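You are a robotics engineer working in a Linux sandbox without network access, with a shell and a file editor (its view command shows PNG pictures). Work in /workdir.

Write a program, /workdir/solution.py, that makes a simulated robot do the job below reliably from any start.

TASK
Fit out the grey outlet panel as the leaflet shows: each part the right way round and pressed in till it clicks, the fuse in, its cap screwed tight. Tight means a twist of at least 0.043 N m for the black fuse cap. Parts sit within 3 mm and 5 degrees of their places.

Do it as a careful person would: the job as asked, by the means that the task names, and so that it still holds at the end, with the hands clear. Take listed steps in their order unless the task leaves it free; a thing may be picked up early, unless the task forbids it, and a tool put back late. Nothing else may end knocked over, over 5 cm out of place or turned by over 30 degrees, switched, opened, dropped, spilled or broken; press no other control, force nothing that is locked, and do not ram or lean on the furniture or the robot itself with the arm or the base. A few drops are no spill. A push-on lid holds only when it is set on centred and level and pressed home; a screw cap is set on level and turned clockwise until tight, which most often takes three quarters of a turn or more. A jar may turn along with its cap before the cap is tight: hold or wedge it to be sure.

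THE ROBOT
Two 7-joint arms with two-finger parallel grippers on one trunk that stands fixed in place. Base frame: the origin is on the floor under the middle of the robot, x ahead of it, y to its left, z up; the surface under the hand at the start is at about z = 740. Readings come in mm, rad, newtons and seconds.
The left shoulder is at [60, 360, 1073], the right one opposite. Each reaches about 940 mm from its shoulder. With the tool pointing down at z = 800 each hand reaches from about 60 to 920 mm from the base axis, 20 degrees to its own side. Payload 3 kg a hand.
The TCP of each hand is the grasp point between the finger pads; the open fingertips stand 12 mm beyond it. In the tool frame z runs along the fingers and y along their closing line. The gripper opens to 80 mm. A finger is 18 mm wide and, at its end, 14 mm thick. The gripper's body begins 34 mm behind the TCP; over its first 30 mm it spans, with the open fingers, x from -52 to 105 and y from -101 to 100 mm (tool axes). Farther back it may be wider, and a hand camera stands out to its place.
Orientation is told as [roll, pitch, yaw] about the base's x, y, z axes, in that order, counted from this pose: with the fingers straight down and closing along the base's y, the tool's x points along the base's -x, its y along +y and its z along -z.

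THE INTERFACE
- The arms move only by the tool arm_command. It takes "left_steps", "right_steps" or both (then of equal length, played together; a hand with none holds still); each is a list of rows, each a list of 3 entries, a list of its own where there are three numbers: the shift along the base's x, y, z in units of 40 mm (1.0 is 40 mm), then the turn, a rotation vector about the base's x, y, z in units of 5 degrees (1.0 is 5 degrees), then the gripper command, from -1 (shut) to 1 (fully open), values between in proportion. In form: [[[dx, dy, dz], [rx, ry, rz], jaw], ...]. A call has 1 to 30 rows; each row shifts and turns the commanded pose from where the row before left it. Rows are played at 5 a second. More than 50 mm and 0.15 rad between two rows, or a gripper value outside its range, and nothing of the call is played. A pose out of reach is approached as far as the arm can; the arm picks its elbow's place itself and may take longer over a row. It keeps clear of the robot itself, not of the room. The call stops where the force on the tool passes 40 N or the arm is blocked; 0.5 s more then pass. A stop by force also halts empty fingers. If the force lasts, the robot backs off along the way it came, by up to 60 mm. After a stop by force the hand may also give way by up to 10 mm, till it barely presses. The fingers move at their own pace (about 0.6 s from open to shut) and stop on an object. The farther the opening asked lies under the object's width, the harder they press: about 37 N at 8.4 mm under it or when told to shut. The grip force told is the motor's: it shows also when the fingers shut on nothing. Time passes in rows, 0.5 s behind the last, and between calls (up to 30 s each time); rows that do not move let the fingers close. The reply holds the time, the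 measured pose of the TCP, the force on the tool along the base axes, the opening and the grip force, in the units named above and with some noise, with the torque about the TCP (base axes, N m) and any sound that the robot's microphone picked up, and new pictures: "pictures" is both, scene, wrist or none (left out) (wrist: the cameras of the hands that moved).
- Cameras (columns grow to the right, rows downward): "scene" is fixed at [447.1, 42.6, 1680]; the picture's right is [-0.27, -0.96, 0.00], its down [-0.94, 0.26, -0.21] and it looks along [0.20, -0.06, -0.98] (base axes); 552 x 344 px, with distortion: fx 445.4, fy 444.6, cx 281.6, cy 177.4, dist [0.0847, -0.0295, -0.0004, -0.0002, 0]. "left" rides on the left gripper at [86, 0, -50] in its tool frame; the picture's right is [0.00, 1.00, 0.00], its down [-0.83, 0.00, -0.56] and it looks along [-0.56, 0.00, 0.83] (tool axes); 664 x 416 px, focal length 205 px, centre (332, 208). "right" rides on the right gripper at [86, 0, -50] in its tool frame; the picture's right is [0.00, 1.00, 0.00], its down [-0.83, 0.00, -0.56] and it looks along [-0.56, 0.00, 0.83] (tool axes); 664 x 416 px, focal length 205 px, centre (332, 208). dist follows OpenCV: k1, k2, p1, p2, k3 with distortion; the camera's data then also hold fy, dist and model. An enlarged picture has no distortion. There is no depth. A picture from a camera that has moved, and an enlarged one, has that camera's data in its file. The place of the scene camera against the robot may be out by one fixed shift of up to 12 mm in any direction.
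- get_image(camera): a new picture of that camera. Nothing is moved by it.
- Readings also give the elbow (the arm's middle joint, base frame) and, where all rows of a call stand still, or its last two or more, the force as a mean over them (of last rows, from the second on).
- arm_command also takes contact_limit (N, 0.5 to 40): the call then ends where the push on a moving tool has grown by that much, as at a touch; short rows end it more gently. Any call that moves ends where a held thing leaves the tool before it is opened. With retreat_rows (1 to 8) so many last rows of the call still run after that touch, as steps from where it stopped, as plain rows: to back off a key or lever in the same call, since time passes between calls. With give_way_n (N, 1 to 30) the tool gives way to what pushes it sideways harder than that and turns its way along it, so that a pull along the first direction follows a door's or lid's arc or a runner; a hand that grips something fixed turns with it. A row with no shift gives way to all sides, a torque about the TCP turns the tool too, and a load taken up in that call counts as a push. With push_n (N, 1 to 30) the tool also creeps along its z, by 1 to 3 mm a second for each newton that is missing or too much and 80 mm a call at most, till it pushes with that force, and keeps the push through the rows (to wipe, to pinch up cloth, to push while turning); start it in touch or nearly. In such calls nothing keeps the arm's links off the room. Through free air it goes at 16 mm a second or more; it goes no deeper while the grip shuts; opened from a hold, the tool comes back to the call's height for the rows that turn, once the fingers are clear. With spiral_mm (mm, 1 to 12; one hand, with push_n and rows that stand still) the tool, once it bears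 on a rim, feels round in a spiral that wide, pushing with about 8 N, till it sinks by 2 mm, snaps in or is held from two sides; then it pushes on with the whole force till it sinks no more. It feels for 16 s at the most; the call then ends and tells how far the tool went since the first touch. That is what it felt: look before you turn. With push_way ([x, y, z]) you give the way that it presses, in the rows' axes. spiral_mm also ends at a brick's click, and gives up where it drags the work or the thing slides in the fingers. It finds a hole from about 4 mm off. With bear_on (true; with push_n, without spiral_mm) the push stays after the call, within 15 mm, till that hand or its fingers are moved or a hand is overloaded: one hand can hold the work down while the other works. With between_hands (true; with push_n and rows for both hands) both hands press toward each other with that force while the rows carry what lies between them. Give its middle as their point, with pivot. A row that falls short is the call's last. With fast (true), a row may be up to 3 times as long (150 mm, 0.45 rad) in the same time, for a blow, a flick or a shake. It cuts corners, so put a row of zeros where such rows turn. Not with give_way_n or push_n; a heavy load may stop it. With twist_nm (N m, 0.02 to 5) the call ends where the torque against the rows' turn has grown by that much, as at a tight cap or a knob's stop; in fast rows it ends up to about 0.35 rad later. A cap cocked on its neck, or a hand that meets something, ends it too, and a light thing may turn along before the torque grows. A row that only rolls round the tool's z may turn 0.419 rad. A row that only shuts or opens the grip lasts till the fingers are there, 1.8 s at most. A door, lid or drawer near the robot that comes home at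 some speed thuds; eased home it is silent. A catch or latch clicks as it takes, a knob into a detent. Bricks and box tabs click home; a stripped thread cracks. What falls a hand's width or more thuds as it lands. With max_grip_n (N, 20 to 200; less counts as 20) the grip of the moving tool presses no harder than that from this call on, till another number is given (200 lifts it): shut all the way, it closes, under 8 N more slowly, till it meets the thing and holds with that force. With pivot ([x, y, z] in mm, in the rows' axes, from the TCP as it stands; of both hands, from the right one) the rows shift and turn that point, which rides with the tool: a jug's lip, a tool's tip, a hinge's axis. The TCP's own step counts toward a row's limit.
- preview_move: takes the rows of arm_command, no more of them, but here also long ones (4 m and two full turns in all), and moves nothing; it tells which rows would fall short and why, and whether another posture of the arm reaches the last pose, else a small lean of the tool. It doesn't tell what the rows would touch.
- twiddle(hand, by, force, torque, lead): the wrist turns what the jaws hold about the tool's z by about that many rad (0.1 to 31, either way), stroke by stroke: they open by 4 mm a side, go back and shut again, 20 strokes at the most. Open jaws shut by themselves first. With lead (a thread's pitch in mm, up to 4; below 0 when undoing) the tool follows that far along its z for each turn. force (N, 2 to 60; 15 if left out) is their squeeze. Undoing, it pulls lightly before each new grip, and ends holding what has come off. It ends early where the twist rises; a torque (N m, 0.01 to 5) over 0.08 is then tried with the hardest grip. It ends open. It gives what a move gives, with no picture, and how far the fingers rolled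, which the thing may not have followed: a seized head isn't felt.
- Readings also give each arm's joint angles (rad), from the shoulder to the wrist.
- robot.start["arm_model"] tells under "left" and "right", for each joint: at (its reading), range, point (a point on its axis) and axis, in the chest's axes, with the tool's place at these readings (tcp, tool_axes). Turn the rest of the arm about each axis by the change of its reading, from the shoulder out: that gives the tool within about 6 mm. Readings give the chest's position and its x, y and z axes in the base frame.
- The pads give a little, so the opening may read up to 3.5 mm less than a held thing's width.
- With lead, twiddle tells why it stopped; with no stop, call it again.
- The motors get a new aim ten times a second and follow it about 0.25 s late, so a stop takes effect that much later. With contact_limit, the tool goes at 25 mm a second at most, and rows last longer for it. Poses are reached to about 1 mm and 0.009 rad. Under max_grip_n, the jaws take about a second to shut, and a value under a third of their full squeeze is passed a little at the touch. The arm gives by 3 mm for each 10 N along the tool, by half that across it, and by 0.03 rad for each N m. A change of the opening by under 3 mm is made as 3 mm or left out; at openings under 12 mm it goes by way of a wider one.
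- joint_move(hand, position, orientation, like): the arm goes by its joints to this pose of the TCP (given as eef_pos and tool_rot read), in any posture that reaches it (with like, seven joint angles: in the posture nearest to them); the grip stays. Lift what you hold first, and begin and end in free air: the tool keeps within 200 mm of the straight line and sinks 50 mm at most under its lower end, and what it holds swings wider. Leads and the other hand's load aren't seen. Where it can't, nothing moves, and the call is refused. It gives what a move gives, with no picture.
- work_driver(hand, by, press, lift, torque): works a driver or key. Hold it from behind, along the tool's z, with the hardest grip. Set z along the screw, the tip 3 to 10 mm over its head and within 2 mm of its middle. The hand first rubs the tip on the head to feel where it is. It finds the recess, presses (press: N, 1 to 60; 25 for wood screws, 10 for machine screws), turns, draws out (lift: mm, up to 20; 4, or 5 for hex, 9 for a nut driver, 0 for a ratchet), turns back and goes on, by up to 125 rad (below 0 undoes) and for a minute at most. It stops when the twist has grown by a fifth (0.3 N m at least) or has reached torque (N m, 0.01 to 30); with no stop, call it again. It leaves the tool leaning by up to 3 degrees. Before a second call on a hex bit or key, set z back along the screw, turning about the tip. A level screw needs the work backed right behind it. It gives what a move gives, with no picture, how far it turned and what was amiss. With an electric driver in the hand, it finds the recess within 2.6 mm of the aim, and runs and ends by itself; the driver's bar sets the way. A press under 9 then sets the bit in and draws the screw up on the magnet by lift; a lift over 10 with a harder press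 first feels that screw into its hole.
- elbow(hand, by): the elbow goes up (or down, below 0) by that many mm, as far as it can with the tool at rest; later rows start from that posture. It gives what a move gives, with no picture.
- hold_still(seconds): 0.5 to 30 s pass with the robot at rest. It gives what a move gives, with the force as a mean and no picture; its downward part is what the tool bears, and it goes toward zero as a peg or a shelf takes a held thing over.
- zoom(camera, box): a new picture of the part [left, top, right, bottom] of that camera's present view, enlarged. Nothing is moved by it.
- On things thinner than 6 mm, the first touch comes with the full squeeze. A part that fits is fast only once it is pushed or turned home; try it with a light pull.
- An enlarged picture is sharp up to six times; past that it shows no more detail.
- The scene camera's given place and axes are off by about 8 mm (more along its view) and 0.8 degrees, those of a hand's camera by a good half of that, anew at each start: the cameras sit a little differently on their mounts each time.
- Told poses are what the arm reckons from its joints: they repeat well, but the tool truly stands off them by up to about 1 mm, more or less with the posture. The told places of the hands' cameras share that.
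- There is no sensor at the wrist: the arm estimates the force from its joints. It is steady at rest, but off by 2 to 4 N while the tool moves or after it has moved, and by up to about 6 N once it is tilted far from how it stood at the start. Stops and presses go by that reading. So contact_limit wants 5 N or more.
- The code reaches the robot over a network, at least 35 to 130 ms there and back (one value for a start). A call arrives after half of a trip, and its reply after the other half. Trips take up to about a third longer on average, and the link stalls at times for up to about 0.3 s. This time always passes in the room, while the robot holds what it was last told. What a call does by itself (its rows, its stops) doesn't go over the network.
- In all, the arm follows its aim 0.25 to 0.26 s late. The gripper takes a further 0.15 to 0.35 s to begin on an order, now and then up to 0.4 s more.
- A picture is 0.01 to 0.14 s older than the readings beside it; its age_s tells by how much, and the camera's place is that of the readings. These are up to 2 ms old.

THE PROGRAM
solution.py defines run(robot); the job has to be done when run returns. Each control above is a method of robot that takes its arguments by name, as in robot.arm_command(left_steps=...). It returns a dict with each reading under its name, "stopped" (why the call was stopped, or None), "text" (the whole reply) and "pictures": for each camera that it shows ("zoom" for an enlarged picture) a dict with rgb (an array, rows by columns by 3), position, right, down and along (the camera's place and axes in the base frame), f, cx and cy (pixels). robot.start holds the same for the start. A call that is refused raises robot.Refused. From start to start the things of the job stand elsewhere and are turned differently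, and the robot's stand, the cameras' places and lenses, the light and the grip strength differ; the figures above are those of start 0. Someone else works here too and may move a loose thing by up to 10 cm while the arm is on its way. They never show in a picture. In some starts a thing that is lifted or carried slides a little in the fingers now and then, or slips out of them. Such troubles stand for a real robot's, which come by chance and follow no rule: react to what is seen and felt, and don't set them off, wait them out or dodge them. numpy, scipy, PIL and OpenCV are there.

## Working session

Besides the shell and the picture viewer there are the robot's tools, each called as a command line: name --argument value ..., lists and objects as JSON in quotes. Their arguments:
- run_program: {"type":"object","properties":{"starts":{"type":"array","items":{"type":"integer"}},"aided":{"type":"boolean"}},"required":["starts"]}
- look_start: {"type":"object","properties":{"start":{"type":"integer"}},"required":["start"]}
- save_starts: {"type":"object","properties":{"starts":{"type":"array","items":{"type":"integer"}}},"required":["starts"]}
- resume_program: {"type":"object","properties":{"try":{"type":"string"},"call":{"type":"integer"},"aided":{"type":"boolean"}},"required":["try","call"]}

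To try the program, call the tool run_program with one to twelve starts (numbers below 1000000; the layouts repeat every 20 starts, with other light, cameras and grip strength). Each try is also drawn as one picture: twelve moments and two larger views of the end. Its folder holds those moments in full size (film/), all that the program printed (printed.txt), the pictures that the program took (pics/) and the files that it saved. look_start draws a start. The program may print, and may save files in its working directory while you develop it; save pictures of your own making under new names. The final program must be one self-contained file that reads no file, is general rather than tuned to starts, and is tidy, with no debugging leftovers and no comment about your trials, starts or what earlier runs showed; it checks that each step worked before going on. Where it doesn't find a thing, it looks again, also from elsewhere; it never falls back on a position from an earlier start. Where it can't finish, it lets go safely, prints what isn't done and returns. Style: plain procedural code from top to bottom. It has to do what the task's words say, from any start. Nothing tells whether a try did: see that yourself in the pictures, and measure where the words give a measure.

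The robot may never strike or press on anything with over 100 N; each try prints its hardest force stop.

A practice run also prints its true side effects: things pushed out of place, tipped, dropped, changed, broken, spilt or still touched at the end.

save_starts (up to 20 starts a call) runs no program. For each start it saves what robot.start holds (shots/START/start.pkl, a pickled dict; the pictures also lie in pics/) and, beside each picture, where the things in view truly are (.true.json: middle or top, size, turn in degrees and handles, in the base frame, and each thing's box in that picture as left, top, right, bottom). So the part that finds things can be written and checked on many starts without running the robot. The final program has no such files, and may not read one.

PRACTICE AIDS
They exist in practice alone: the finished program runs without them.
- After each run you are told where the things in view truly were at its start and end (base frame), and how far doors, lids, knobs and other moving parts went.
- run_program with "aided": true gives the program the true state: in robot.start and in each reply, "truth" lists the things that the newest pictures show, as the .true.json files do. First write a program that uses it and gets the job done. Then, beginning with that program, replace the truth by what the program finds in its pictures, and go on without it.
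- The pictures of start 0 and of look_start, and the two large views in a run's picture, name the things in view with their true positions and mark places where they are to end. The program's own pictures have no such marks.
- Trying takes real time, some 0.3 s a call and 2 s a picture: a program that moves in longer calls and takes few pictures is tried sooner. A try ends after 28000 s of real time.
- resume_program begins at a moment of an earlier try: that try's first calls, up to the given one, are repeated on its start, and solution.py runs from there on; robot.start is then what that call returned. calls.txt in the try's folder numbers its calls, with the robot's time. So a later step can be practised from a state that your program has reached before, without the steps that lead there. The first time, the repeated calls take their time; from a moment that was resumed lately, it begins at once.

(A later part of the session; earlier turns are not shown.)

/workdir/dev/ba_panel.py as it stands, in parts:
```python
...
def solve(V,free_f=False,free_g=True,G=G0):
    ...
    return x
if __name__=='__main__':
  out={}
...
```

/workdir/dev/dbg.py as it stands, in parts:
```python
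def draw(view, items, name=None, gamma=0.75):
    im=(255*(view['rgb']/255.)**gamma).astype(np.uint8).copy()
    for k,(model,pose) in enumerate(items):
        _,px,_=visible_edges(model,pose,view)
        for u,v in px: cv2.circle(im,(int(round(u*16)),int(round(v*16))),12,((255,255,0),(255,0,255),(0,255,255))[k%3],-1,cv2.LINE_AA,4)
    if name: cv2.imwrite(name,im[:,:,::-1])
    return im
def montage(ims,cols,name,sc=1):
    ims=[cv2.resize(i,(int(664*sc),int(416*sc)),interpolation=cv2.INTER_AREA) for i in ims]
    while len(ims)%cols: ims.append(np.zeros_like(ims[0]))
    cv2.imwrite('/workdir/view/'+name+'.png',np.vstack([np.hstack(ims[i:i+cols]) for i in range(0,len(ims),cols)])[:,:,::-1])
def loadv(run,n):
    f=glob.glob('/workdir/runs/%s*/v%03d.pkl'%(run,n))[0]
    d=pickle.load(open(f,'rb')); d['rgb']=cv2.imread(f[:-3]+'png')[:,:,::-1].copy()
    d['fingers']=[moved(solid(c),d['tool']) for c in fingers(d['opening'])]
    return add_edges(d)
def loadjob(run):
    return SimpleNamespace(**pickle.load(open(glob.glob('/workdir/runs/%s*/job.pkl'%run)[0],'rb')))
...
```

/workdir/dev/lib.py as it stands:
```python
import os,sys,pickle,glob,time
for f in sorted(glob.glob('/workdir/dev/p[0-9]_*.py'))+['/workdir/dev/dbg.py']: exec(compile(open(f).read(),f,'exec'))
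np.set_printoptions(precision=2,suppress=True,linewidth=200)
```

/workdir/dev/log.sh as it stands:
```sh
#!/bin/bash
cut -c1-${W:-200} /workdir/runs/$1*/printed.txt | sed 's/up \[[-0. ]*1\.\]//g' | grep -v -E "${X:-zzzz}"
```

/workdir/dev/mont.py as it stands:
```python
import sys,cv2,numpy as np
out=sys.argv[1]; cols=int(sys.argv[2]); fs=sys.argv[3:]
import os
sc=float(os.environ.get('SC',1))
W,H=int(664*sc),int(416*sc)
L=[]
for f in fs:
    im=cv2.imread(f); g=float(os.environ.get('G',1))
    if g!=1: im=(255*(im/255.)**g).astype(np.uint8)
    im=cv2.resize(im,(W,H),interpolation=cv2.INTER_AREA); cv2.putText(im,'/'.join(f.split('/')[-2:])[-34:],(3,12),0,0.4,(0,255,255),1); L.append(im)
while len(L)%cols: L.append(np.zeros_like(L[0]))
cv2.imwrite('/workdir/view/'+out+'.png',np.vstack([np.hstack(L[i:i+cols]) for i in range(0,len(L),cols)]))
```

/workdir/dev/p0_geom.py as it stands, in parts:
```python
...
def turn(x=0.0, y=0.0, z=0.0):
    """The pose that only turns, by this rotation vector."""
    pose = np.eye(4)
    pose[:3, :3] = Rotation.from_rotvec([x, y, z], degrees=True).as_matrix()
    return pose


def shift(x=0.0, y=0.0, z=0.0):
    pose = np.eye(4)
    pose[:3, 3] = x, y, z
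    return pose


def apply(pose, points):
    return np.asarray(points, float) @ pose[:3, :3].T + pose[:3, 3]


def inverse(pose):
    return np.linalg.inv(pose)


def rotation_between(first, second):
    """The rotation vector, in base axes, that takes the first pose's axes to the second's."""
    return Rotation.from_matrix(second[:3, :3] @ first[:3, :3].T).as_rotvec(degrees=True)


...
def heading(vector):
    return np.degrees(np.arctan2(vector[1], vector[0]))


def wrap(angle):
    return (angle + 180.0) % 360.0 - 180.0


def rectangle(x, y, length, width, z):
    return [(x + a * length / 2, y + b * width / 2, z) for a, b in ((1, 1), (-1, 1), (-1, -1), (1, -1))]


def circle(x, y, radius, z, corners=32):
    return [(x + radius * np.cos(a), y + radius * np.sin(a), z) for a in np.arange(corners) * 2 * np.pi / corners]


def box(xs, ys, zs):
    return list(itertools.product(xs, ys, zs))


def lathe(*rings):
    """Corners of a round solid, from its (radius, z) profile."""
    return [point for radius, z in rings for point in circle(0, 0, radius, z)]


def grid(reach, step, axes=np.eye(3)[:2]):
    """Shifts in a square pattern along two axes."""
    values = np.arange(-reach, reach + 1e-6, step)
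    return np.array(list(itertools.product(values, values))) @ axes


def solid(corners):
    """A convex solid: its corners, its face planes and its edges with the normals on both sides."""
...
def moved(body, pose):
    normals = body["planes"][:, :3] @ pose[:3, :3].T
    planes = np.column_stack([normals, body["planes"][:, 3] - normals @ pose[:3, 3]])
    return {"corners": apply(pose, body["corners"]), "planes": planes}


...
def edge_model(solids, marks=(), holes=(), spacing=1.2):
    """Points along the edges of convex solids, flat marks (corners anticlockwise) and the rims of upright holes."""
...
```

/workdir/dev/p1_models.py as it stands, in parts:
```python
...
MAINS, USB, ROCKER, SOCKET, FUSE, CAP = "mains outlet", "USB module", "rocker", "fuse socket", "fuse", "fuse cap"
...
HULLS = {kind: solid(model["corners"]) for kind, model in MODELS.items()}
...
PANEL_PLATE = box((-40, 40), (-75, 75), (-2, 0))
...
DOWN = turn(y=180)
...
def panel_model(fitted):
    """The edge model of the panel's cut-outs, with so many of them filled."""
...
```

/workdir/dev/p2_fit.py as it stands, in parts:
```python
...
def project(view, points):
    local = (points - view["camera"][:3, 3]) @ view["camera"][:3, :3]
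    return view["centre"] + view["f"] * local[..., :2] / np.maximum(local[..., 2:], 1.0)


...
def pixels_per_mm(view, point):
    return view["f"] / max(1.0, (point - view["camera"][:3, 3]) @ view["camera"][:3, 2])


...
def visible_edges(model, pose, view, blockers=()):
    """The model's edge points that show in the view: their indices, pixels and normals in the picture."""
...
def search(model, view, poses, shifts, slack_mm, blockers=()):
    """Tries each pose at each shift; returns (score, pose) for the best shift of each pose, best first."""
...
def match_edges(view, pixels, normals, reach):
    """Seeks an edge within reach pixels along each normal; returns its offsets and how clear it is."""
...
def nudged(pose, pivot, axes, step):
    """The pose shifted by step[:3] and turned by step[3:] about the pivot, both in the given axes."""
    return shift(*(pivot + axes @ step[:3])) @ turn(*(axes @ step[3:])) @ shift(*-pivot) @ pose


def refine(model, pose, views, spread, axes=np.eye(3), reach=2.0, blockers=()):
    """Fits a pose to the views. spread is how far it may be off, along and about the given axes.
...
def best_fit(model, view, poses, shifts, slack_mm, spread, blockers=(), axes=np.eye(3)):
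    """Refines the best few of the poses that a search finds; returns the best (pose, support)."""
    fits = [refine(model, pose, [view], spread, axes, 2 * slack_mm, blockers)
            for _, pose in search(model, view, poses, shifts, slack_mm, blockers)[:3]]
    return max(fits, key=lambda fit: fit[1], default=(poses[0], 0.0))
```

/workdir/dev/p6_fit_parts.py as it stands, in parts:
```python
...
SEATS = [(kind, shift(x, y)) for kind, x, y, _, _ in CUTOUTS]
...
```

run_program --starts '[1,2,3,4]'

```text
start 1: the program ran to its end; ended at 382 s after 199 calls; force stops 0; side effects: none; picture: runs/016_start1/film.png
truly, at the start (base frame, mm): white cartridge fuse middle [675.0, -212.0, 760.0], turned 90.0 degrees; black mains outlet middle [618.0, 268.0, 752.0], turned 124.0 degrees; black mains outlet middle [821.0, 327.0, 752.0], turned -16.0 degrees; grey usb module middle [624.0, 164.0, 752.0], turned 162.0 degrees; red rocker middle [537.0, -42.0, 754.0], turned -77.0 degrees; black fuse socket middle [696.0, -245.0, 748.0], turned -46.0 degrees; black fuse cap middle [567.0, -241.0, 748.0], turned 44.0 degrees; grey outlet panel middle [630.0, 30.0, 775.0], turned -90.0 degrees
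truly, at the end (base frame, mm): white cartridge fuse middle [675.0, -212.0, 760.0], turned 90.0 degrees; black mains outlet middle [647.0, 32.0, 768.0], turned -90.0 degrees; black mains outlet middle [613.0, 32.0, 768.0], turned -90.0 degrees; grey usb module middle [630.0, 82.0, 768.0], turned -90.0 degrees; red rocker middle [644.0, -19.0, 771.0], turned -90.0 degrees; black fuse socket middle [696.0, -245.0, 748.0], turned -46.0 degrees; black fuse cap middle [567.0, -241.0, 748.0], turned 44.0 degrees
-9.6 yaw -0.0 up [-0.01  0.01  1.  ])
[ 201 270.3 v46] grip 0.69 (-0.1 0.8 -9.9 yaw -0.0 up [ 0.01 -0.01  1.  ])
[ 204 273.2 v47] grip 0.73 (0.1 0.8 -9.9 yaw -0.1 up [ 0.   -0.01  1.  ])
[ 205 273.2 v48] panel 0.95 right (631.0 30.2 776.5 yaw 0.1 up [ 0.   -0.01  1.  ])
[ 206 275.4 v48] trim [ 0.6  -0.37 -0.32] [-0.11  0.11  0.12]
[ 207 276.4 v48] trim [-0.3   0.33 -0.02] [-0.11  0.11  0.12]
[ 207 277.3 v48] trim [ 0.4   0.33 -0.22] [-0.11  0.11  0.12]
[ 208 278.3 v48] trim [0.4  0.23 0.18] [-0.11  0.11  0.12]
[ 210 280.8 v48] creep left 0.5 off [0.2  0.03 0.48] (645.0 -19.3 794.3 yaw 0.3 up [-0.    0.01  1.  ]) open 23.8 F [ 0.2 -1.2  0.5]
[ 210 280.8 v48] inserted (645.0 -19.3 794.3 yaw 0.3 up [-0.    0.01  1.  ]) open 23.8 F [ 0.2 -1.2  0.5] part-seat [0.18 0.01 8.47]
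[ 214 289.4 v48] creep left 0.6 off [-0.36 -0.34  0.31] (644.6 -18.9 800.2 yaw 90.0 up [0. 0. 1.]) open 25.9 F [0.  0.4 0.2]
[ 215 291.0 v48] creep left 1.7 off [ 0.04 -0.14  1.71] (645.0 -18.7 792.6 yaw 90.0 up [0. 0. 1.]) open 25.9 F [ 1.4 -1.7  2.5]
[ 218 293.2 v48] push {'push_n': 14} (645.5 -18.3 792.3 yaw 90.0 up [ 0. -0.  1.]) open 25.9 F [-2.2 -1.9 13.6]
[ 221 295.4 v48] push {'push_n': 20} (645.5 -18.3 792.1 yaw 90.0 up [ 0. -0.  1.]) open 25.9 F [-4.7 -3.2 19.8]
[ 223 297.6 v48]    reply None ['heard: snap']
[ 223 297.6 v48] push {'push_n': 26} (645.2 -18.4 791.0 yaw 90.0 up [ 0. -0.  1.]) open 25.9 F [-8.9 -5.  26.1]
[ 226 300.8 v49] panel 0.98 right (630.9 30.9 776.1 yaw -0.1 up [-0.   -0.01  1.  ])
[ 227 300.8 v50] height rocker 0.3524823627419664 0.79
[ 227 300.8 v50] TROUBLE in choose_grasp no hand can get at the fuse socket
fuse socket: no hand can get at the fuse socket
[ 238 322.2 v54] leaflet [[775.0, -262.0, 740.0], [966.0, -287.0, 1005.0], [966.0, -287.0, 740.0], [829.0, 154.0, 740.0], [1021.0, 129.0, 1005.0], [1021.0, 129.0, 740.0]]
[ 243 327.9 v55] identify [282.  -9. 740.] 7 9 0.11 fuse socket (278.2 -4.1 749.2 yaw 52.3 up [-0.07  0.99  0.11])
[ 720 327.9 v55] identify [282.  -9. 740.] 29 176 0.60 rocker (460.3 -133.2 752.5 yaw -38.7 up [0.62 0.78 0.08])
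[ 720 327.9 v55] TROUBLE in choose_grasp no hand can get at the fuse socket
fuse socket: no hand can get at the fuse socket
[ 738 376.7 v59] leaflet [[775.0, -258.0, 740.0], [966.0, -283.0, 1005.0], [966.0, -283.0, 740.0], [829.0, 158.0, 740.0], [1021.0, 133.0, 1005.0], [1021.0, 133.0, 740.0]]
[ 740 376.7 v59] TROUBLE in choose_grasp no hand can get at the fuse socket
fuse socket: no hand can get at the fuse socket

start 2: the program ran to its end; ended at 550 s after 265 calls; force stops 0; side effects: none; picture: runs/016_start2/film.png
truly, at the start (base frame, mm): white cartridge fuse middle [625.0, -312.0, 760.0], turned 90.0 degrees; black mains outlet middle [671.0, 82.0, 752.0], turned 131.0 degrees; black mains outlet middle [461.0, -36.0, 752.0], turned -65.0 degrees; grey usb module middle [678.0, 225.0, 752.0], turned 21.0 degrees; red rocker middle [660.0, -43.0, 754.0], turned 163.0 degrees; black fuse socket middle [677.0, -155.0, 749.0], turned 147.0 degrees; black fuse cap middle [465.0, -140.0, 748.0], turned -97.0 degrees; grey outlet panel middle [580.0, -70.0, 775.0], turned -90.0 degrees; leaflet middle [890.0, -54.0, 873.0], turned -97.0 degrees
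truly, at the end (base frame, mm): white cartridge fuse middle [558.0, -119.0, 776.0], turned 92.0 degrees; black mains outlet middle [563.0, -68.0, 768.0], turned -90.0 degrees; black mains outlet middle [597.0, -68.0, 768.0], turned -90.0 degrees; grey usb module middle [580.0, -18.0, 768.0], turned -90.0 degrees; red rocker middle [594.0, -119.0, 771.0], turned -90.0 degrees; black fuse socket middle [559.0, -119.0, 768.0], turned 1.0 degrees; black fuse cap middle [559.0, -119.0, 788.0], turned -94.0 degrees
 from two sides; the commanded pose is now t ['the right tool went since the first touch: [1.8, -1.3, -20.9]']
[ 346 415.2 v63] push {'push_n': 5, 'spiral_mm': 4, 'push_way': [0, 0, -1]} (559.8 -119.6 799.1 yaw 0.2 up [-0.02 -0.02  1.  ]) open 5.4 F [0.3 0.6 1. ]
[ 346 415.2 v63] inserted (559.8 -119.6 799.1 yaw 0.2 up [-0.02 -0.02  1.  ]) open 5.4 F [0.3 0.6 1. ] part-seat [ 1.87 -1.06  3.9 ]
[ 349 420.0 v64] panel 0.93 right (580.5 -69.2 776.6 yaw 0.1 up [-0.   -0.01  1.  ])
[ 350 420.0 v65] height fuse -0.8224966491687837 1.00
[ 351 420.0 v65] grasp fuse cap right fit (465.0 -139.0 759.8 yaw -1.8 up [-0.  0.  1.]) gap 30.2 reach 80
[ 352 423.3 v66] again 0.85 (465.3 -138.8 739.5 yaw -2.2 up [-0. -0.  1.]) was (465.0 -139.0 739.8 yaw -1.8 up [-0. -0.  1.])
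[ 354 426.4 v66] creep left 0.5 off [-0.22 -0.46  0.11] (465.1 -139.3 781.6 yaw -2.1 up [-0.  0.  1.]) open 32.6 F [0.2 1.6 1.8]
[ 355 428.3 v66] creep left 0.5 off [ 0.28 -0.26 -0.29] (465.6 -139.1 759.2 yaw -2.5 up [ 0. -0.  1.]) open 32.6 F [-0.6  0.8  1.2]
[ 356 430.1 v66] closed (465.4 -139.1 759.1 yaw -2.5 up [ 0. -0.  1.]) open 17.0 F [-0.4  0.8  1.2] grip (-0.3 0.0 -19.7 yaw 0.3 up [-0. -0.  1.])
[ 357 431.6 v67] grip 0.89 (0.3 1.3 -19.3 yaw 0.4 up [-0.01 -0.01  1.  ])
[ 359 433.8 v68] grip 0.93 (0.2 1.3 -19.2 yaw 0.4 up [-0.01 -0.01  1.  ])
[ 360 433.8 v69] panel 0.93 right (580.6 -69.2 776.7 yaw 0.1 up [-0.   -0.01  1.  ])
[ 362 435.5 v69] trim [-0.21  0.2   0.05] [ 0.17 -0.17 -0.17]
[ 362 436.5 v69] trim [-0.21 -0.6  -0.05] [ 0.17 -0.17 -0.17]
[ 363 437.4 v69] trim [-0.01  0.4   0.15] [ 0.17 -0.22 -0.17]
[ 364 438.4 v69] trim [ 0.09 -0.   -0.45] [-0.11  0.18  0.12]
[ 366 440.0 v69] creep left 0.6 off [-0.01  0.5   0.35] (559.7 -118.6 801.8 yaw 0.1 up [0.01 0.01 1.  ]) open 17.0 F [0.3 1.8 0.4]
[ 366 440.0 v69] inserted (559.7 -118.6 801.8 yaw 0.1 up [0.01 0.01 1.  ]) open 17.0 F [0.3 1.8 0.4] part-seat [-0.07  0.5   3.35]
[ 422 506.9 v69]    reply None ['fingers rolled: 17.628', 'strokes: 7']
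[ 440 529.5 v69]    reply the twist at the wrist rose to the torque asked for ['fingers rolled: 0.733', 'strokes: 2', 'stopped: the twist at the wrist rose to the torque asked for']
[ 450 541.5 v69]    reply the twist at the wrist rose to the torque asked for ['fingers rolled: 0.035', 'strokes: 2', 'stopped: the twist at the wrist rose to the torque asked for']
[ 453 546.0 v70] panel 0.95 right (579.9 -68.5 776.5 yaw 0.2 up [-0.   -0.01  1.  ])
[ 454 546.0 v71] height fuse cap -0.23736380640025345 0.80

start 3: the program ran to its end; ended at 422 s after 202 calls; force stops 0; side effects: none; picture: runs/016_start3/film.png
truly, at the start (base frame, mm): white cartridge fuse middle [625.0, -262.0, 760.0], turned 90.0 degrees; black mains outlet middle [555.0, 183.0, 752.0], turned 102.0 degrees; black mains outlet middle [654.0, 349.0, 752.0], turned -24.0 degrees; grey usb module middle [674.0, 21.0, 752.0], turned 151.0 degrees; red rocker middle [724.0, -140.0, 754.0], turned 2.0 degrees; black fuse socket middle [632.0, -343.0, 749.0], turned -176.0 degrees; black fuse cap middle [513.0, -164.0, 748.0], turned 11.0 degrees; grey outlet panel middle [580.0, -20.0, 775.0], turned -90.0 degrees
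truly, at the end (base frame, mm): white cartridge fuse middle [625.0, -262.0, 760.0], turned 90.0 degrees; black mains outlet middle [597.0, -18.0, 768.0], turned -90.0 degrees; black mains outlet middle [563.0, -18.0, 768.0], turned -90.0 degrees; grey usb module middle [450.0, -108.0, 752.0], turned 180.0 degrees; red rocker middle [724.0, -140.0, 754.0], turned 2.0 degrees; black fuse socket middle [632.0, -343.0, 749.0], turned -176.0 degrees; black fuse cap middle [513.0, -164.0, 748.0], turned 11.0 degrees
0.8 -0.3 -0.6]
[ 277 334.1 v49] closed (658.9 21.9 771.5 yaw -10.4 up [-0.01  0.    1.  ]) open 26.8 F [ 0.8 -0.2 -0.6] grip (-0.1 -0.0 -9.9 yaw -89.9 up [ 0. -0.  1.])
[ 279 335.7 v50] grip 0.97 (0.5 -0.9 -10.5 yaw -90.0 up [-0.02  0.    1.  ])
[ 282 339.8 v51] grip 0.90 (0.6 -1.0 -10.6 yaw 89.9 up [-0.01  0.01  1.  ])
[ 283 339.8 v52] panel 0.92 right (580.5 -20.7 776.5 yaw 0.2 up [0. 0. 1.])
[ 283 339.8 v52] TROUBLE in insert the USB module does not go into its opening
USB module: the USB module does not go into its opening
[ 290 348.9 v52] creep left 1.4 off [-0.12 -0.72  1.2 ] (449.4 -109.8 771.5 yaw -0.2 up [ 0.01 -0.01  1.  ]) open 26.8 F [ 1.8 -0.8  5. ]
[ 292 351.8 v52] put down (450.0 -110.0 760.2 yaw 89.9 up [ 0. -0.  1.])
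[ 305 373.7 v56] leaflet [[748.0, -207.0, 740.0], [940.0, -227.0, 1005.0], [940.0, -227.0, 740.0], [792.0, 211.0, 740.0], [984.0, 191.0, 1005.0], [984.0, 191.0, 740.0]]
[ 307 373.7 v56] grasp USB module left fit (450.0 -110.0 769.7 yaw -0.1 up [-0.  0.  1.]) gap 39.5 reach 60
[ 312 383.7 v57] again 0.80 (447.7 -107.4 761.5 yaw -90.2 up [-0.  0.  1.]) was (450.0 -110.0 760.2 yaw 89.9 up [ 0. -0.  1.])
[ 312 383.7 v57] grasp USB module right fit (447.7 -107.4 771.0 yaw -0.2 up [-0.  0.  1.]) gap 40.8 reach 77
[ 317 391.7 v58] again 0.99 (448.1 -110.6 762.3 yaw -90.2 up [0. 0. 1.]) was (447.7 -107.4 761.5 yaw -90.2 up [-0.  0.  1.])
[ 318 394.8 v58] creep left 0.7 off [ 0.28  0.19 -0.61] (448.4 -110.4 793.2 yaw -0.2 up [-0.  0.  1.]) open 42.8 F [ 0.2 -1.2  2.4]
[ 319 396.6 v58] creep left 0.3 off [ 0.08  0.29 -0.11] (448.2 -110.3 771.7 yaw -0.2 up [-0.  0.  1.]) open 42.8 F [ 2.4  0.1 -1.2]
[ 320 398.3 v58] closed (448.1 -110.2 771.7 yaw -0.2 up [-0.  0.  1.]) open 26.8 F [ 2.4  0.1 -1.3] grip (-0.1 0.0 -9.4 yaw -90.1 up [0. 0. 1.])
[ 322 399.9 v59] grip 0.94 (1.3 -0.9 -10.8 yaw -90.2 up [-0.01 -0.01  1.  ])
[ 325 403.8 v60] grip 0.90 (1.4 -0.9 -10.8 yaw 89.8 up [-0.01 -0.01  1.  ])
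[ 326 403.8 v61] panel 0.93 right (580.5 -20.7 776.6 yaw 0.2 up [0. 0. 1.])
[ 326 403.8 v61] TROUBLE in insert the USB module does not go into its opening
USB module: the USB module does not go into its opening
[ 331 412.8 v61]    reply stopped in row 12 (right hand): the force on the tool changed by as much as was asked; the commanded pose now  []
[ 331 412.8 v61] creep left 2.6 off [0.34 0.96 2.44] (449.1 -108.0 773.0 yaw -0.1 up [0.02 0.01 1.  ]) open 26.8 F [ 0.9 -0.3  1.4]
[ 333 415.9 v61] put down (450.0 -110.0 760.2 yaw 89.8 up [-0. -0.  1.])

start 4: the program ran to its end; ended at 559 s after 259 calls; force stops 0; side effects: none; picture: runs/016_start4/film.png
truly, at the start (base frame, mm): white cartridge fuse middle [625.0, -312.0, 760.0], turned 90.0 degrees; black mains outlet middle [682.0, 55.0, 752.0], turned -56.0 degrees; black mains outlet middle [627.0, 227.0, 752.0], turned -114.0 degrees; grey usb module middle [532.0, 174.0, 752.0], turned -69.0 degrees; red rocker middle [497.0, 111.0, 754.0], turned 118.0 degrees; black fuse socket middle [576.0, -437.0, 749.0], turned -69.0 degrees; black fuse cap middle [472.0, -337.0, 748.0], turned 127.0 degrees; grey outlet panel middle [580.0, -70.0, 775.0], turned -90.0 degrees; leaflet middle [859.0, 64.0, 873.0], turned -83.0 degrees
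truly, at the end (base frame, mm): white cartridge fuse middle [558.0, -119.0, 776.0], turned 16.0 degrees; black mains outlet middle [597.0, -67.0, 768.0], turned -90.0 degrees; black mains outlet middle [563.0, -68.0, 768.0], turned -90.0 degrees; grey usb module middle [580.0, -17.0, 768.0], turned -90.0 degrees; red rocker middle [594.0, -118.0, 771.0], turned -90.0 degrees; black fuse socket middle [559.0, -119.0, 768.0], turned -5.0 degrees; black fuse cap middle [559.0, -119.0, 788.0], turned 100.0 degrees
des; the commanded pose is now t ['the right tool went since the first touch: [3.1, -1.3, -21.2]']
[ 329 414.0 v63] push {'push_n': 5, 'spiral_mm': 4, 'push_way': [0, 0, -1]} (559.1 -119.5 798.7 yaw 0.0 up [-0.05  0.01  1.  ]) open 5.6 F [-1.4  0.2  1.2]
[ 329 414.0 v63] inserted (559.1 -119.5 798.7 yaw 0.0 up [-0.05  0.01  1.  ]) open 5.6 F [-1.4  0.2  1.2] part-seat [ 3.55 -0.9   3.14]
[ 333 419.2 v64] panel 0.89 right (580.8 -70.0 776.2 yaw 0.0 up [ 0.   -0.01  1.  ])
[ 334 419.2 v65] height fuse -0.796991522895496 0.97
[ 334 419.2 v65] grasp fuse cap right fit (472.5 -336.8 760.1 yaw 31.4 up [-0. -0.  1.]) gap 61.6 reach 92
[ 336 423.4 v66] again 0.83 (472.4 -337.1 740.1 yaw -1.0 up [-0. -0.  1.]) was (472.5 -336.8 740.1 yaw 1.4 up [ 0. -0.  1.])
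[ 338 426.7 v66] creep left 0.4 off [0.31 0.19 0.25] (472.7 -336.9 782.3 yaw 29.1 up [-0.  0.  1.]) open 32.9 F [-0.4  0.3  0.5]
[ 339 428.5 v66] creep left 0.5 off [ 0.01 -0.51 -0.15] (472.4 -337.6 759.9 yaw 29.1 up [-0.  0.  1.]) open 32.9 F [0.1 0.3 0.5]
[ 340 430.4 v66] closed (472.5 -337.2 760.0 yaw 29.1 up [ 0.01 -0.    1.  ]) open 17.1 F [0.4 0.5 0.8] grip (0.2 0.0 -19.8 yaw -30.1 up [ 0. -0.  1.])
[ 342 432.0 v67] grip 0.71 (0.1 0.1 -20.3 yaw -30.1 up [ 0.03 -0.    1.  ])
[ 346 435.8 v68] grip 0.82 (-0.0 0.1 -20.2 yaw -30.1 up [0.04 0.   1.  ])
[ 347 435.8 v69] panel 0.90 right (581.0 -69.9 776.0 yaw 0.1 up [ 0.   -0.01  1.  ])
[ 349 438.1 v69] trim [ 0.45  0.7  -0.21] [-0.08  0.11 -0.17]
[ 350 439.1 v69] trim [ 0.35 -0.   -0.61] [-0.08  0.11 -0.17]
[ 350 440.1 v69] trim [-0.35 -0.    0.09] [-0.08  0.11 -0.17]
[ 351 441.2 v69] trim [-0.05  0.1  -0.01] [-0.08  0.11 -0.17]
[ 354 442.9 v69] creep left 0.6 off [ 0.15 -0.4   0.39] (559.6 -119.2 802.1 yaw 0.1 up [-0.04 -0.    1.  ]) open 16.7 F [-0.5  0.6  0.5]
[ 354 442.9 v69] inserted (559.6 -119.2 802.1 yaw 0.1 up [-0.04 -0.    1.  ]) open 16.7 F [-0.5  0.6  0.5] part-seat [ 0.15 -0.39  3.39]
[ 411 502.5 v69]    reply None ['fingers rolled: 14.486', 'strokes: 6']
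[ 440 538.0 v69]    reply the twist at the wrist rose to the torque asked for ['fingers rolled: 4.363', 'strokes: 4', 'stopped: the twist at the wrist rose to the torque asked for']
[ 450 550.1 v69]    reply the twist at the wrist rose to the torque asked for ['fingers rolled: 0.035', 'strokes: 2', 'stopped: the twist at the wrist rose to the torque asked for']
[ 453 554.9 v70] panel 0.91 right (580.4 -69.4 775.8 yaw 0.2 up [ 0. -0.  1.])
[ 454 554.9 v71] height fuse cap -0.2276725198572649 0.77
```

```bash
cd /workdir; X='trim|creep left' dev/log.sh 016_start4 | sed -n '/height fuse socket/,/height fuse -/p'; SC=0.66 python3 dev/mont.py m 3 runs/016_start3/v0{50,51,57}.png runs/016_start4/v0{60,61,62}.png runs/016_start1/v0{55,24,25}.png; grep identify runs/016_start1/printed.txt | head -8
```

```text
[ 297 377.2 v59] height fuse socket 0.6281663751530004 0.94
[ 297 377.2 v59] grasp fuse right fit (625.3 -311.3 777.7 yaw 75.0 ) gap 9.8 reach 130
[ 302 386.6 v60] fuse 0.87 (625.8 -311.8 743.7 yaw 0.0 )
[ 302 386.6 v60] again 0.87 (625.8 -311.8 743.7 yaw 0.0 ) was (624.9 -311.2 743.8 yaw 0.0 up [ 0.02 -0.01  1.  ])
[ 306 394.4 v60] closed (625.9 -312.2 778.1 yaw 75.1 ) open 5.6 F [-1.1  0.9  0.6] grip (0.3 0.1 -34.5 yaw -75.1 up [-0.   -0.01  1.  ])
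[ 308 396.0 v61] grip 0.96 (2.1 0.4 -35.3 yaw -75.1 up [ 0.03 -0.01  1.  ])
[ 311 399.8 v62] grip 1.00 (2.8 0.4 -36.0 yaw -75.1 up [ 0.04 -0.02  1.  ])
[ 312 399.8 v63] panel 0.90 right (581.0 -70.1 776.2 yaw 0.1 up [ 0.   -0.01  1.  ])
[ 318 406.5 v63]    reply stopped in row 5 (right hand): the force on the tool changed by as much as was asked; the commanded pose now l []
[ 329 414.0 v63]    reply stopped in row 2 (right hand): it sank and bears again, or is held from two sides; the commanded pose is now t ['the right tool went since the first touch: [3.1, -1.3, -21.2]
[ 329 414.0 v63] push {'push_n': 5, 'spiral_mm': 4, 'push_way': [0, 0, -1]} (559.1 -119.5 798.7 yaw 0.0 up [-0.05  0.01  1.  ]) open 5.6 F [-1.4  0.2  1.2]
[ 329 414.0 v63] inserted (559.1 -119.5 798.7 yaw 0.0 up [-0.05  0.01  1.  ]) open 5.6 F [-1.4  0.2  1.2] part-seat [ 3.55 -0.9   3.14]
[ 333 419.2 v64] panel 0.89 right (580.8 -70.0 776.2 yaw 0.0 up [ 0.   -0.01  1.  ])
[ 334 419.2 v65] height fuse -0.796991522895496 0.97
[  59  91.7 v20] identify [827. 331. 740.] 7 9 0.88 mains outlet (821.0 326.7 760.3 yaw 74.3 up [-0.01  0.    1.  ])
[  62  95.7 v21] identify [621. 271. 740.] 7 9 0.88 mains outlet (618.8 267.3 760.3 yaw -146.3 up [-0.01 -0.    1.  ])
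[  67  99.3 v22] identify [626. 163. 740.] 7 9 0.90 USB module (623.8 163.6 761.7 yaw -107.9 up [-0.02  0.    1.  ])
[  72 108.6 v23] identify [539. -43. 740.] 7 9 0.73 rocker (537.6 -41.9 759.8 yaw 12.7 up [-0.01  0.    1.  ])
[  78 112.8 v24] identify [ 680. -199.  740.] 7 9 0.86 fuse block (675.5 -189.2 740.5 yaw -0.1 up [-0.  0.  1.])
[  84 117.2 v25] identify [ 567. -241.  740.] 7 9 0.74 fuse cap (567.1 -239.9 740.2 yaw 1.6 up [0. 0. 1.])
[  90 121.3 v26] identify [ 696. -248.  740.] 7 9 0.72 fuse socket (689.1 -248.9 749.6 yaw 166.6 up [-0.83 -0.55  0.09])
[ 243 327.9 v55] identify [282.  -9. 740.] 7 9 0.11 fuse socket (278.2 -4.1 749.2 yaw 52.3 up [-0.07  0.99  0.11])
```

View /workdir/view/m.png

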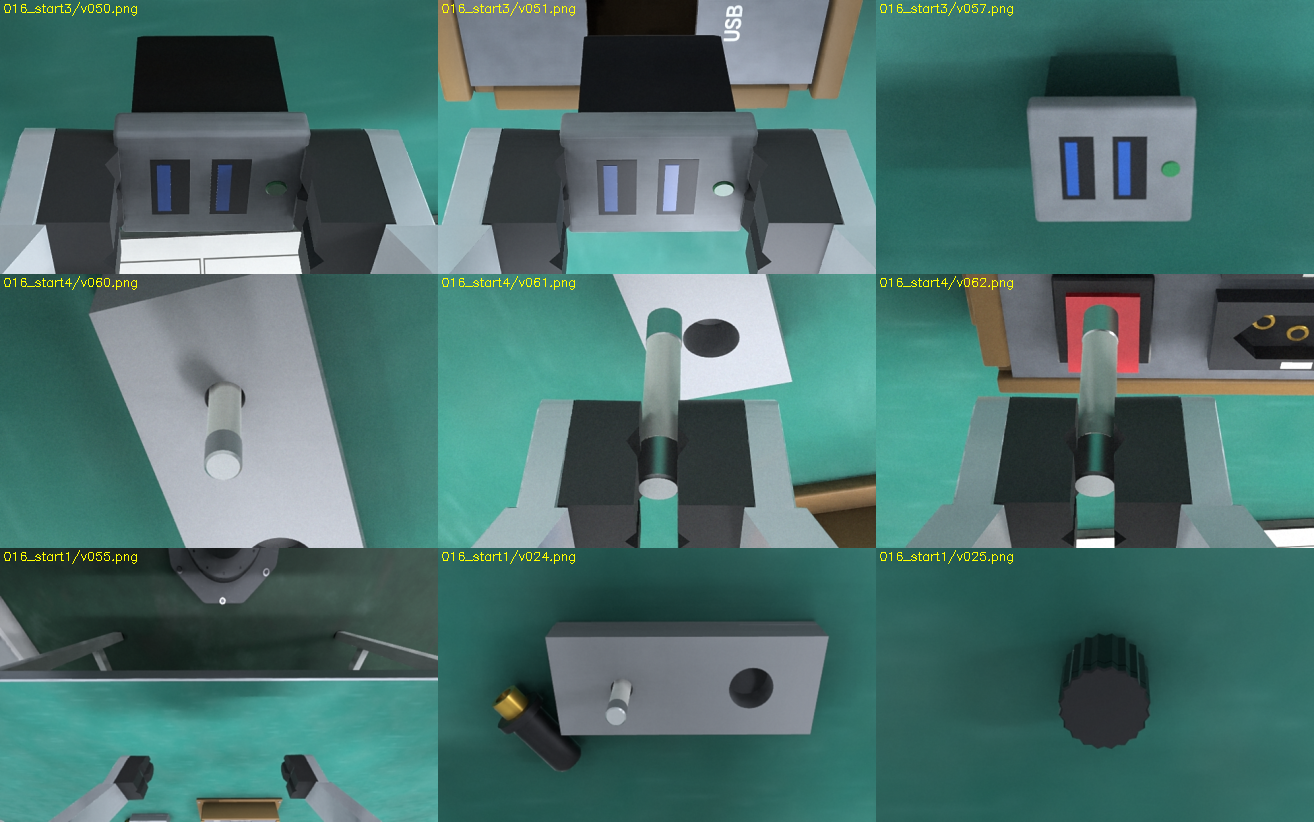

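```bash
cd /workdir; cat > dev/dims2.py <<'E'
exec(open('/workdir/dev/lib.py').read())
import re
from scipy.spatial import cKDTree
def records(runs):
    out=[]
    for run in runs:
        job=loadjob(run); kind=None; nfit=0; panel=None
        for l in open(glob.glob('/workdir/runs/%s*/printed.txt'%run)[0]):
            m=re.match(r'\[.*?v(\d+)\] (\w+) (.*)',l)
            if not m: continue
            n,w,rest=int(m[1]),m[2],m[3]
            def pose_of(s):
                g=re.search(r'\((\S+) (\S+) (\S+) yaw (\S+) up \[(.*?)\]',s); u=np.array(g[5].split(),float); u/=np.linalg.norm(u)
                p=np.eye(4); 
                h=np.array([np.cos(np.radians(float(g[4]))),np.sin(np.radians(float(g[4]))),0]); x=h.copy(); x[2]=-(h@u)/u[2]; x/=np.linalg.norm(x)
                p[:3,:3]=np.column_stack([x,np.cross(u,x),u]); p[:3,3]=[float(g[i]) for i in (1,2,3)]; return p
            if w=='grasp': kind=re.match(r'(.*?) (left|right)',rest)[1]
            if w=='closed': exp=pose_of(rest.split('grip')[1])
            if w=='grip' and float(rest.split()[0])>.6:
                p=pose_of(rest)
                if p[2,2]>.9 and abs(wrap(heading(p[:3,0])-heading(exp[:3,0])))<20: out.append((kind,run,n,'hand',inverse(DOWN)@exp))
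            if w=='height' and 'None' not in rest:
                out.append((kind,run,n,'seat',nfit)); nfit+=1
    return out
def fitdims(fn,g,recs,fix=()):
    g=np.array(g,float); V=[]
    for kind,run,n,how,p in recs:
        v=loadv(run,n)
        if how=='hand': V.append([v,v['tool']@p,np.array([.5,.8,.6,.5,.7,.5]),[]])
        else:
            job=loadjob(run); seat=SEATS[p][1]; m=panel_model(min(p,5))
            poses=[job.panel@shift(z=z)@turn(z=a) for z in (-2,-1,0,1,2) for a in (-.6,0,.6)]
            pp,s=best_fit(m,loadv(run,n-1),poses,grid(4,.33),.3,(2,2,1.5,.4,.4,1),[moved(HULLS[kind],job.panel@seat)])
            bl=[moved(solid(PANEL_PLATE),pp)]+([moved(HULLS[SOCKET],pp@SEATS[4][1])] if kind==FUSE else [])
            V.append([v,pp@seat,np.array([.2,.2,.1,.3,.3,.3]),bl])
    for e in V: e.append(e[1].copy())
    for it in range(7):
        m=edge_model(*fn(g)); M2=[]
        for i in range(len(g)):
            g2=g.copy(); g2[i]+=1e-4; m2=edge_model(*fn(g2)); j=cKDTree(m2['points']).query(m['points'])[1]; d=m2['points'][j]-m['points']; d[np.linalg.norm(d,axis=1)>1e-3]=0; M2.append(d)
        J=[];r=[];w=[];pr=[];pv=[]
        for k,(v,p0,sp,bl,p) in enumerate(V):
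            if it==0: p=refine(m,p,[v],sp*3,reach=1.5,blockers=bl)[0]; V[k][4]=p
            idx,px,n=visible_edges(m,p,v,bl); s=pixels_per_mm(v,p[:3,3]); off,cl=match_edges(v,px,n,s*(.8 if it<3 else .4))
            c=[((project(v,apply(p,m['points'][idx]+d[idx]))-px)*n).sum(1)/1e-4 for d in M2]
            Q=np.zeros((len(idx),6*len(V)))
            for i in range(6): Q[:,6*k+i]=((project(v,apply(nudged(p,p[:3,3],np.eye(3),np.eye(6)[i]*1e-3),m['points'][idx]))-px)*n).sum(1)/1e-3
            J.append(np.hstack([np.array(c).T,Q])); r.append(off); w.append(.1*cl/(1+(off/1.5)**2))
            pr+=list(sp**-2.); pv+=[*(p0[:3,3]-p[:3,3]),*rotation_between(p,p0)]
        J=np.vstack(J);r=np.concatenate(r);w=np.concatenate(w)
        pg=np.ones(len(g))*5; pg[list(fix)]=1e6
        pri=np.r_[pg,pr]; d=np.linalg.solve(J.T@(J*w[:,None])+np.diag(pri),J.T@(w*r)+pri*np.r_[np.zeros(len(g)),pv]); g+=d[:len(g)]
        for k,e in enumerate(V): e[4]=nudged(e[4],e[4][:3,3],np.eye(3),d[len(g)+6*k:len(g)+6*k+6])
    print(fn.__name__,g.round(2).tolist(),'rms',np.sqrt((w*r*r).sum()/w.sum()))
    m=edge_model(*fn(g)); ims=[]
    for (v,p0,sp,bl,p),rec in zip(V,recs):
        q,s=refine(m,p0,[v],(2,1,1,1,3,1) if rec[3]=='hand' else (.1,.1,2,1,1,.5),v['tool'][:3,:3],blockers=bl)
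        print('   ',rec[1:4],(q[:3,3]-p0[:3,3])@v['tool'][:3,:3],rotation_between(p0,q),round(s,2)); ims.append(draw(v,[(m,q)]))
    return ims
def hexa(a,b,c,z): return [(c,b,z),(0,a,z),(-c,b,z),(-c,-b,z),(0,-a,z),(c,-b,z)]
def mains(g): return [box((-g[0],g[0]),(-g[1],g[1]),(0,g[2])),box((-g[3],g[3]),(-g[4],g[4]),(-g[5],0))],[rectangle(g[6],0,g[7],g[8],g[2]),hexa(g[9],g[10],g[11],g[2])]
def usb(g): return [box((-g[0],g[0]),(-g[1],g[1]),(g[2],g[3])),box((-g[4],g[4]),(-g[5],g[5]),(-g[6],0))],[rectangle(g[8],0,g[10],g[11],g[7]),rectangle(g[9],0,g[10],g[11],g[7]),circle(g[12],0,g[13],g[17],10),rectangle(g[8]+g[14],0,g[15],g[16],g[7]),rectangle(g[9]+g[14],0,g[15],g[16],g[7])]
def rocker(g):
    t,a,w,h0,h1,h2=g[2],g[6],g[7],g[8],g[9],g[10]
    on=lambda P:[(x,y,np.interp(x,(-a,0,a),(h0,h1,h2))) for x,y,_ in P]
    return [box((-g[0],g[0]),(-g[1],g[1]),(0,t)),box((-g[3],g[3]),(-g[4],g[4]),(-g[5],0)),rectangle(-a/2,0,a,2*w,t)+on(rectangle(-a/2,0,a,2*w,0)),rectangle(a/2,0,a,2*w,t)+on(rectangle(a/2,0,a,2*w,0))],[on(rectangle(g[11],0,g[12],g[13],0)),on(circle(g[14],0,g[15],0,14))]
def socket(g): return [lathe((g[0],0),(g[0],g[1])),lathe((g[2],g[1]),(g[2],g[7])),lathe((g[3],0),(g[3],-g[4]),(g[5],-g[8]))],[circle(0,0,g[6],g[7],16)]
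def cap(g): return [lathe((g[0],g[2]),(g[0],g[1]))],[]
def fuse(g): return [lathe((g[0],0),(g[0],g[2])),lathe((g[1],g[2]),(g[1],g[3]-g[2])),lathe((g[0],g[3]-g[2]),(g[0],g[3]))],[]
if __name__=='__main__':
    R=records(sys.argv[1].split(','))
    for kind,fn,g in ((MAINS,mains,[13,23,4.5,10.8,20.45,19.2,10.75,2.6,8.2,17.9,10.95,8.43]),(USB,usb,[13.8,11.8,.3,4.1,11.72,9.75,19.3,4.6,5.9,-3,5.77,13.07,-9.93,1.7,.98,2.04,11.04,4.9]),
        (ROCKER,rocker,[15.85,12.4,3.1,13.75,10.8,19.8,11.5,9.05,4.5,5.6,9.2,6.21,5.64,1.21,-5.95,2.89]),(SOCKET,socket,[9.35,3.3,5.36,6.73,23.5,5.48,3.51,10.3,25.7]),(CAP,cap,[8.8,16.8,0]),(FUSE,fuse,[3.2,3.1,6,32])):
        if len(sys.argv)>2 and fn.__name__ not in sys.argv[2]: continue
        recs=[r for r in R if r[0]==kind]
        recs=[r for r in recs if r[3]=='seat'][:6]+[r for r in recs if r[3]=='hand'][::2 if kind in (MAINS,USB) else 1][:8]
        ims=fitdims(fn,g,recs); montage(ims[:2]+ims[-2:],2,fn.__name__)
E
time python3 dev/dims2.py 015,016_start1,016_start2,016_start4
```

```text
mains [12.97, 22.95, 4.56, 10.3, 20.58, 19.33, 10.88, 2.66, 8.14, 17.87, 10.93, 8.41] rms 0.25354088336106956
    ('015', 32, 'seat') [ 0.01 -0.06  0.06] [ 0.06 -0.11  0.02] 1.0
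    ('015', 38, 'seat') [-0.03  0.08 -0.08] [-0.15 -0.03 -0.1 ] 0.93
    ('016_start1', 32, 'seat') [ 0.01 -0.02  0.09] [ 0.01 -0.07 -0.02] 1.0
    ('016_start1', 38, 'seat') [-0.02  0.07 -0.06] [-0.09 -0.03 -0.07] 0.91
    ('016_start2', 32, 'seat') [ 0.06 -0.01  0.21] [-0.03 -0.2  -0.03] 1.0
    ('016_start2', 38, 'seat') [-0.03  0.14 -0.19] [-0.17 -0.05 -0.08] 0.89
    ('015', 28, 'hand') [-0.21  0.44 -0.29] [ 0.78  0.29 -0.11] 0.99
    ('015', 34, 'hand') [-0.04  0.44 -0.07] [0.47 0.08 0.05] 0.99
    ('016_start1', 28, 'hand') [-0.33 -0.39 -0.38] [ 0.62  0.18 -0.02] 0.99
    ('016_start1', 34, 'hand') [-0.37 -0.38 -0.02] [-0.03 -0.09 -0.01] 1.0
    ('016_start2', 28, 'hand') [ 0.57  1.1  -0.33] [ 0.01 -0.05  0.03] 0.96
    ('016_start2', 34, 'hand') [ 0.11 -0.29  0.44] [-0.1  -0.02 -0.25] 0.93
    ('016_start4', 28, 'hand') [ 0.2  -0.12  0.14] [-0.03  0.26 -0.07] 0.97
    ('016_start4', 34, 'hand') [ 0.12 -0.1   0.11] [ 0.08 -0.01 -0.61] 0.98
usb [13.96, 11.98, 0.31, 3.85, 11.69, 9.77, 18.97, 4.41, 5.97, -2.98, 5.78, 13.22, -9.95, 1.74, 0.94, 2.03, 11.13, 4.47] rms 0.4414341155623914
    ('015', 51, 'seat') [ 0.06  0.03 -0.07] [-0.27 -0.02 -0.06] 1.0
    ('016_start1', 44, 'seat') [ 0.01 -0.07 -0.24] [ 0.13 -0.2   0.01] 0.99
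    ('016_start2', 44, 'seat') [ 0.08 -0.05 -0.12] [-0.15 -0.24  0.04] 0.99
    ('016_start4', 44, 'seat') [ 0.04  0.07 -0.07] [ 0.03  0.21 -0.15] 0.97
    ('015', 47, 'hand') [-0.24  0.42  0.98] [0.28 0.7  0.07] 0.96
    ('016_start1', 40, 'hand') [-0.8  -0.38  0.51] [0.25 0.88 0.19] 0.92
    ('016_start2', 40, 'hand') [-0.57 -0.29  0.95] [-0.11 -0.3  -0.01] 0.95
    ('016_start4', 40, 'hand') [ 0.   -0.1   1.11] [0.22 0.95 0.04] 0.94
rocker [15.81, 12.03, 3.08, 13.82, 10.79, 18.85, 11.62, 9.05, 4.46, 5.71, 9.06, 6.25, 5.78, 1.18, -6.0, 2.93] rms 0.6426273288938499
    ('015', 57, 'seat') [ 0.02 -0.05 -0.07] [-0.57  0.23  0.24] 0.91
    ('016_start1', 50, 'seat') [ 0.04 -0.03 -0.07] [-0.43  0.23  0.12] 0.91
    ('016_start2', 50, 'seat') [ 0.01  0.   -0.16] [-0.55 -0.1   0.04] 0.92
    ('016_start4', 50, 'seat') [-0.02 -0.12  0.08] [ 0.3  -0.38  0.23] 0.9
    ('015', 53, 'hand') [-0.41 -0.57  0.53] [-0.24  0.    0.07] 0.86
    ('015', 54, 'hand') [-0.34 -0.58  0.53] [-0.27  0.15  0.1 ] 0.85
    ('016_start1', 46, 'hand') [0.14 0.83 0.41] [0.66 1.33 0.03] 0.83
    ('016_start1', 47, 'hand') [0.26 0.84 0.34] [1.01 1.32 0.1 ] 0.84
    ('016_start2', 46, 'hand') [-0.02  1.15  0.09] [0.44 0.57 0.03] 0.91
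    ('016_start2', 47, 'hand') [-0.    1.13  0.1 ] [-0.78  0.35  0.18] 0.9
    ('016_start4', 46, 'hand') [-0.2  -0.12  0.8 ] [-0.18 -0.15 -0.62] 0.84
    ('016_start4', 47, 'hand') [-0.03 -0.1   0.72] [ 0.31  0.06 -0.49] 0.78
socket [9.47, 3.04, 5.42, 6.85, 24.02, 5.65, 3.51, 9.96, 25.84] rms 0.4225005115418038
    ('015', 66, 'seat') [ 0.03  0.04 -0.28] [-0.43 -0.05 -0.01] 0.97
    ('016_start2', 59, 'seat') [ 0.02  0.05 -0.36] [-0.39 -0.07  0.01] 0.94
    ('016_start4', 59, 'seat') [ 0.03  0.04 -0.28] [-0.37 -0.08 -0.02] 0.94
    ('015', 62, 'hand') [-0.36 -0.46  1.3 ] [-0.18  0.1   0.07] 0.89
    ('015', 63, 'hand') [-0.24 -0.5   1.23] [ 0.07  0.21 -0.1 ] 0.9
    ('016_start2', 55, 'hand') [-0.48 -0.31  0.32] [ 0.04  0.14 -0.14] 0.97
    ('016_start2', 56, 'hand') [-0.43 -0.31  0.3 ] [-0.16  0.1   0.  ] 0.9
    ('016_start4', 55, 'hand') [ 0.5  -0.06  0.4 ] [ 0.25 -0.09  0.1 ] 0.96
    ('016_start4', 56, 'hand') [ 0.5  -0.07  0.43] [ 0.08  0.34 -0.06] 0.92
cap [8.79, 16.85, 0.14] rms 1.2351505528688422
    ('016_start2', 71, 'seat') [ 0.02 -0.04 -0.11] [-0.26 -0.11  0.02] 0.72
    ('016_start4', 71, 'seat') [ 0.05 -0.01  0.17] [-0.24  0.09 -0.01] 0.68
    ('016_start2', 67, 'hand') [-0.38  1.28 -0.5 ] [ 0.24 -0.45  0.07] 0.89
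    ('016_start2', 68, 'hand') [-0.11  1.21 -0.72] [ 0.41 -0.37 -0.02] 0.85
    ('016_start4', 67, 'hand') [0.45 0.05 0.36] [-1.08  1.67  0.01] 0.88
    ('016_start4', 68, 'hand') [0.57 0.04 0.29] [-0.2   1.97  0.01] 0.88
fuse [3.13, 3.07, 5.75, 31.46] rms 0.5833825509919445
    ('016_start2', 65, 'seat') [ 0.   -0.06  0.32] [-0.21  0.   -0.  ] 1.0
    ('016_start4', 65, 'seat') [-0.03  0.01  0.35] [ 0.06 -0.12 -0.  ] 0.97
    ('016_start2', 61, 'hand') [-0.25  0.99 -0.78] [-0.88 -0.25 -0.04] 0.89
    ('016_start2', 62, 'hand') [-0.01  1.01 -1.04] [-0.73 -0.43 -0.04] 0.86
    ('016_start4', 61, 'hand') [-0.34  0.35 -0.76] [ 0.4   0.22 -0.  ] 1.0
    ('016_start4', 62, 'hand') [-0.32  0.32 -0.78] [ 0.23 -0.25  0.01] 0.94
real	0m19.357s
user	0m22.006s
sys	0m0.262s
```

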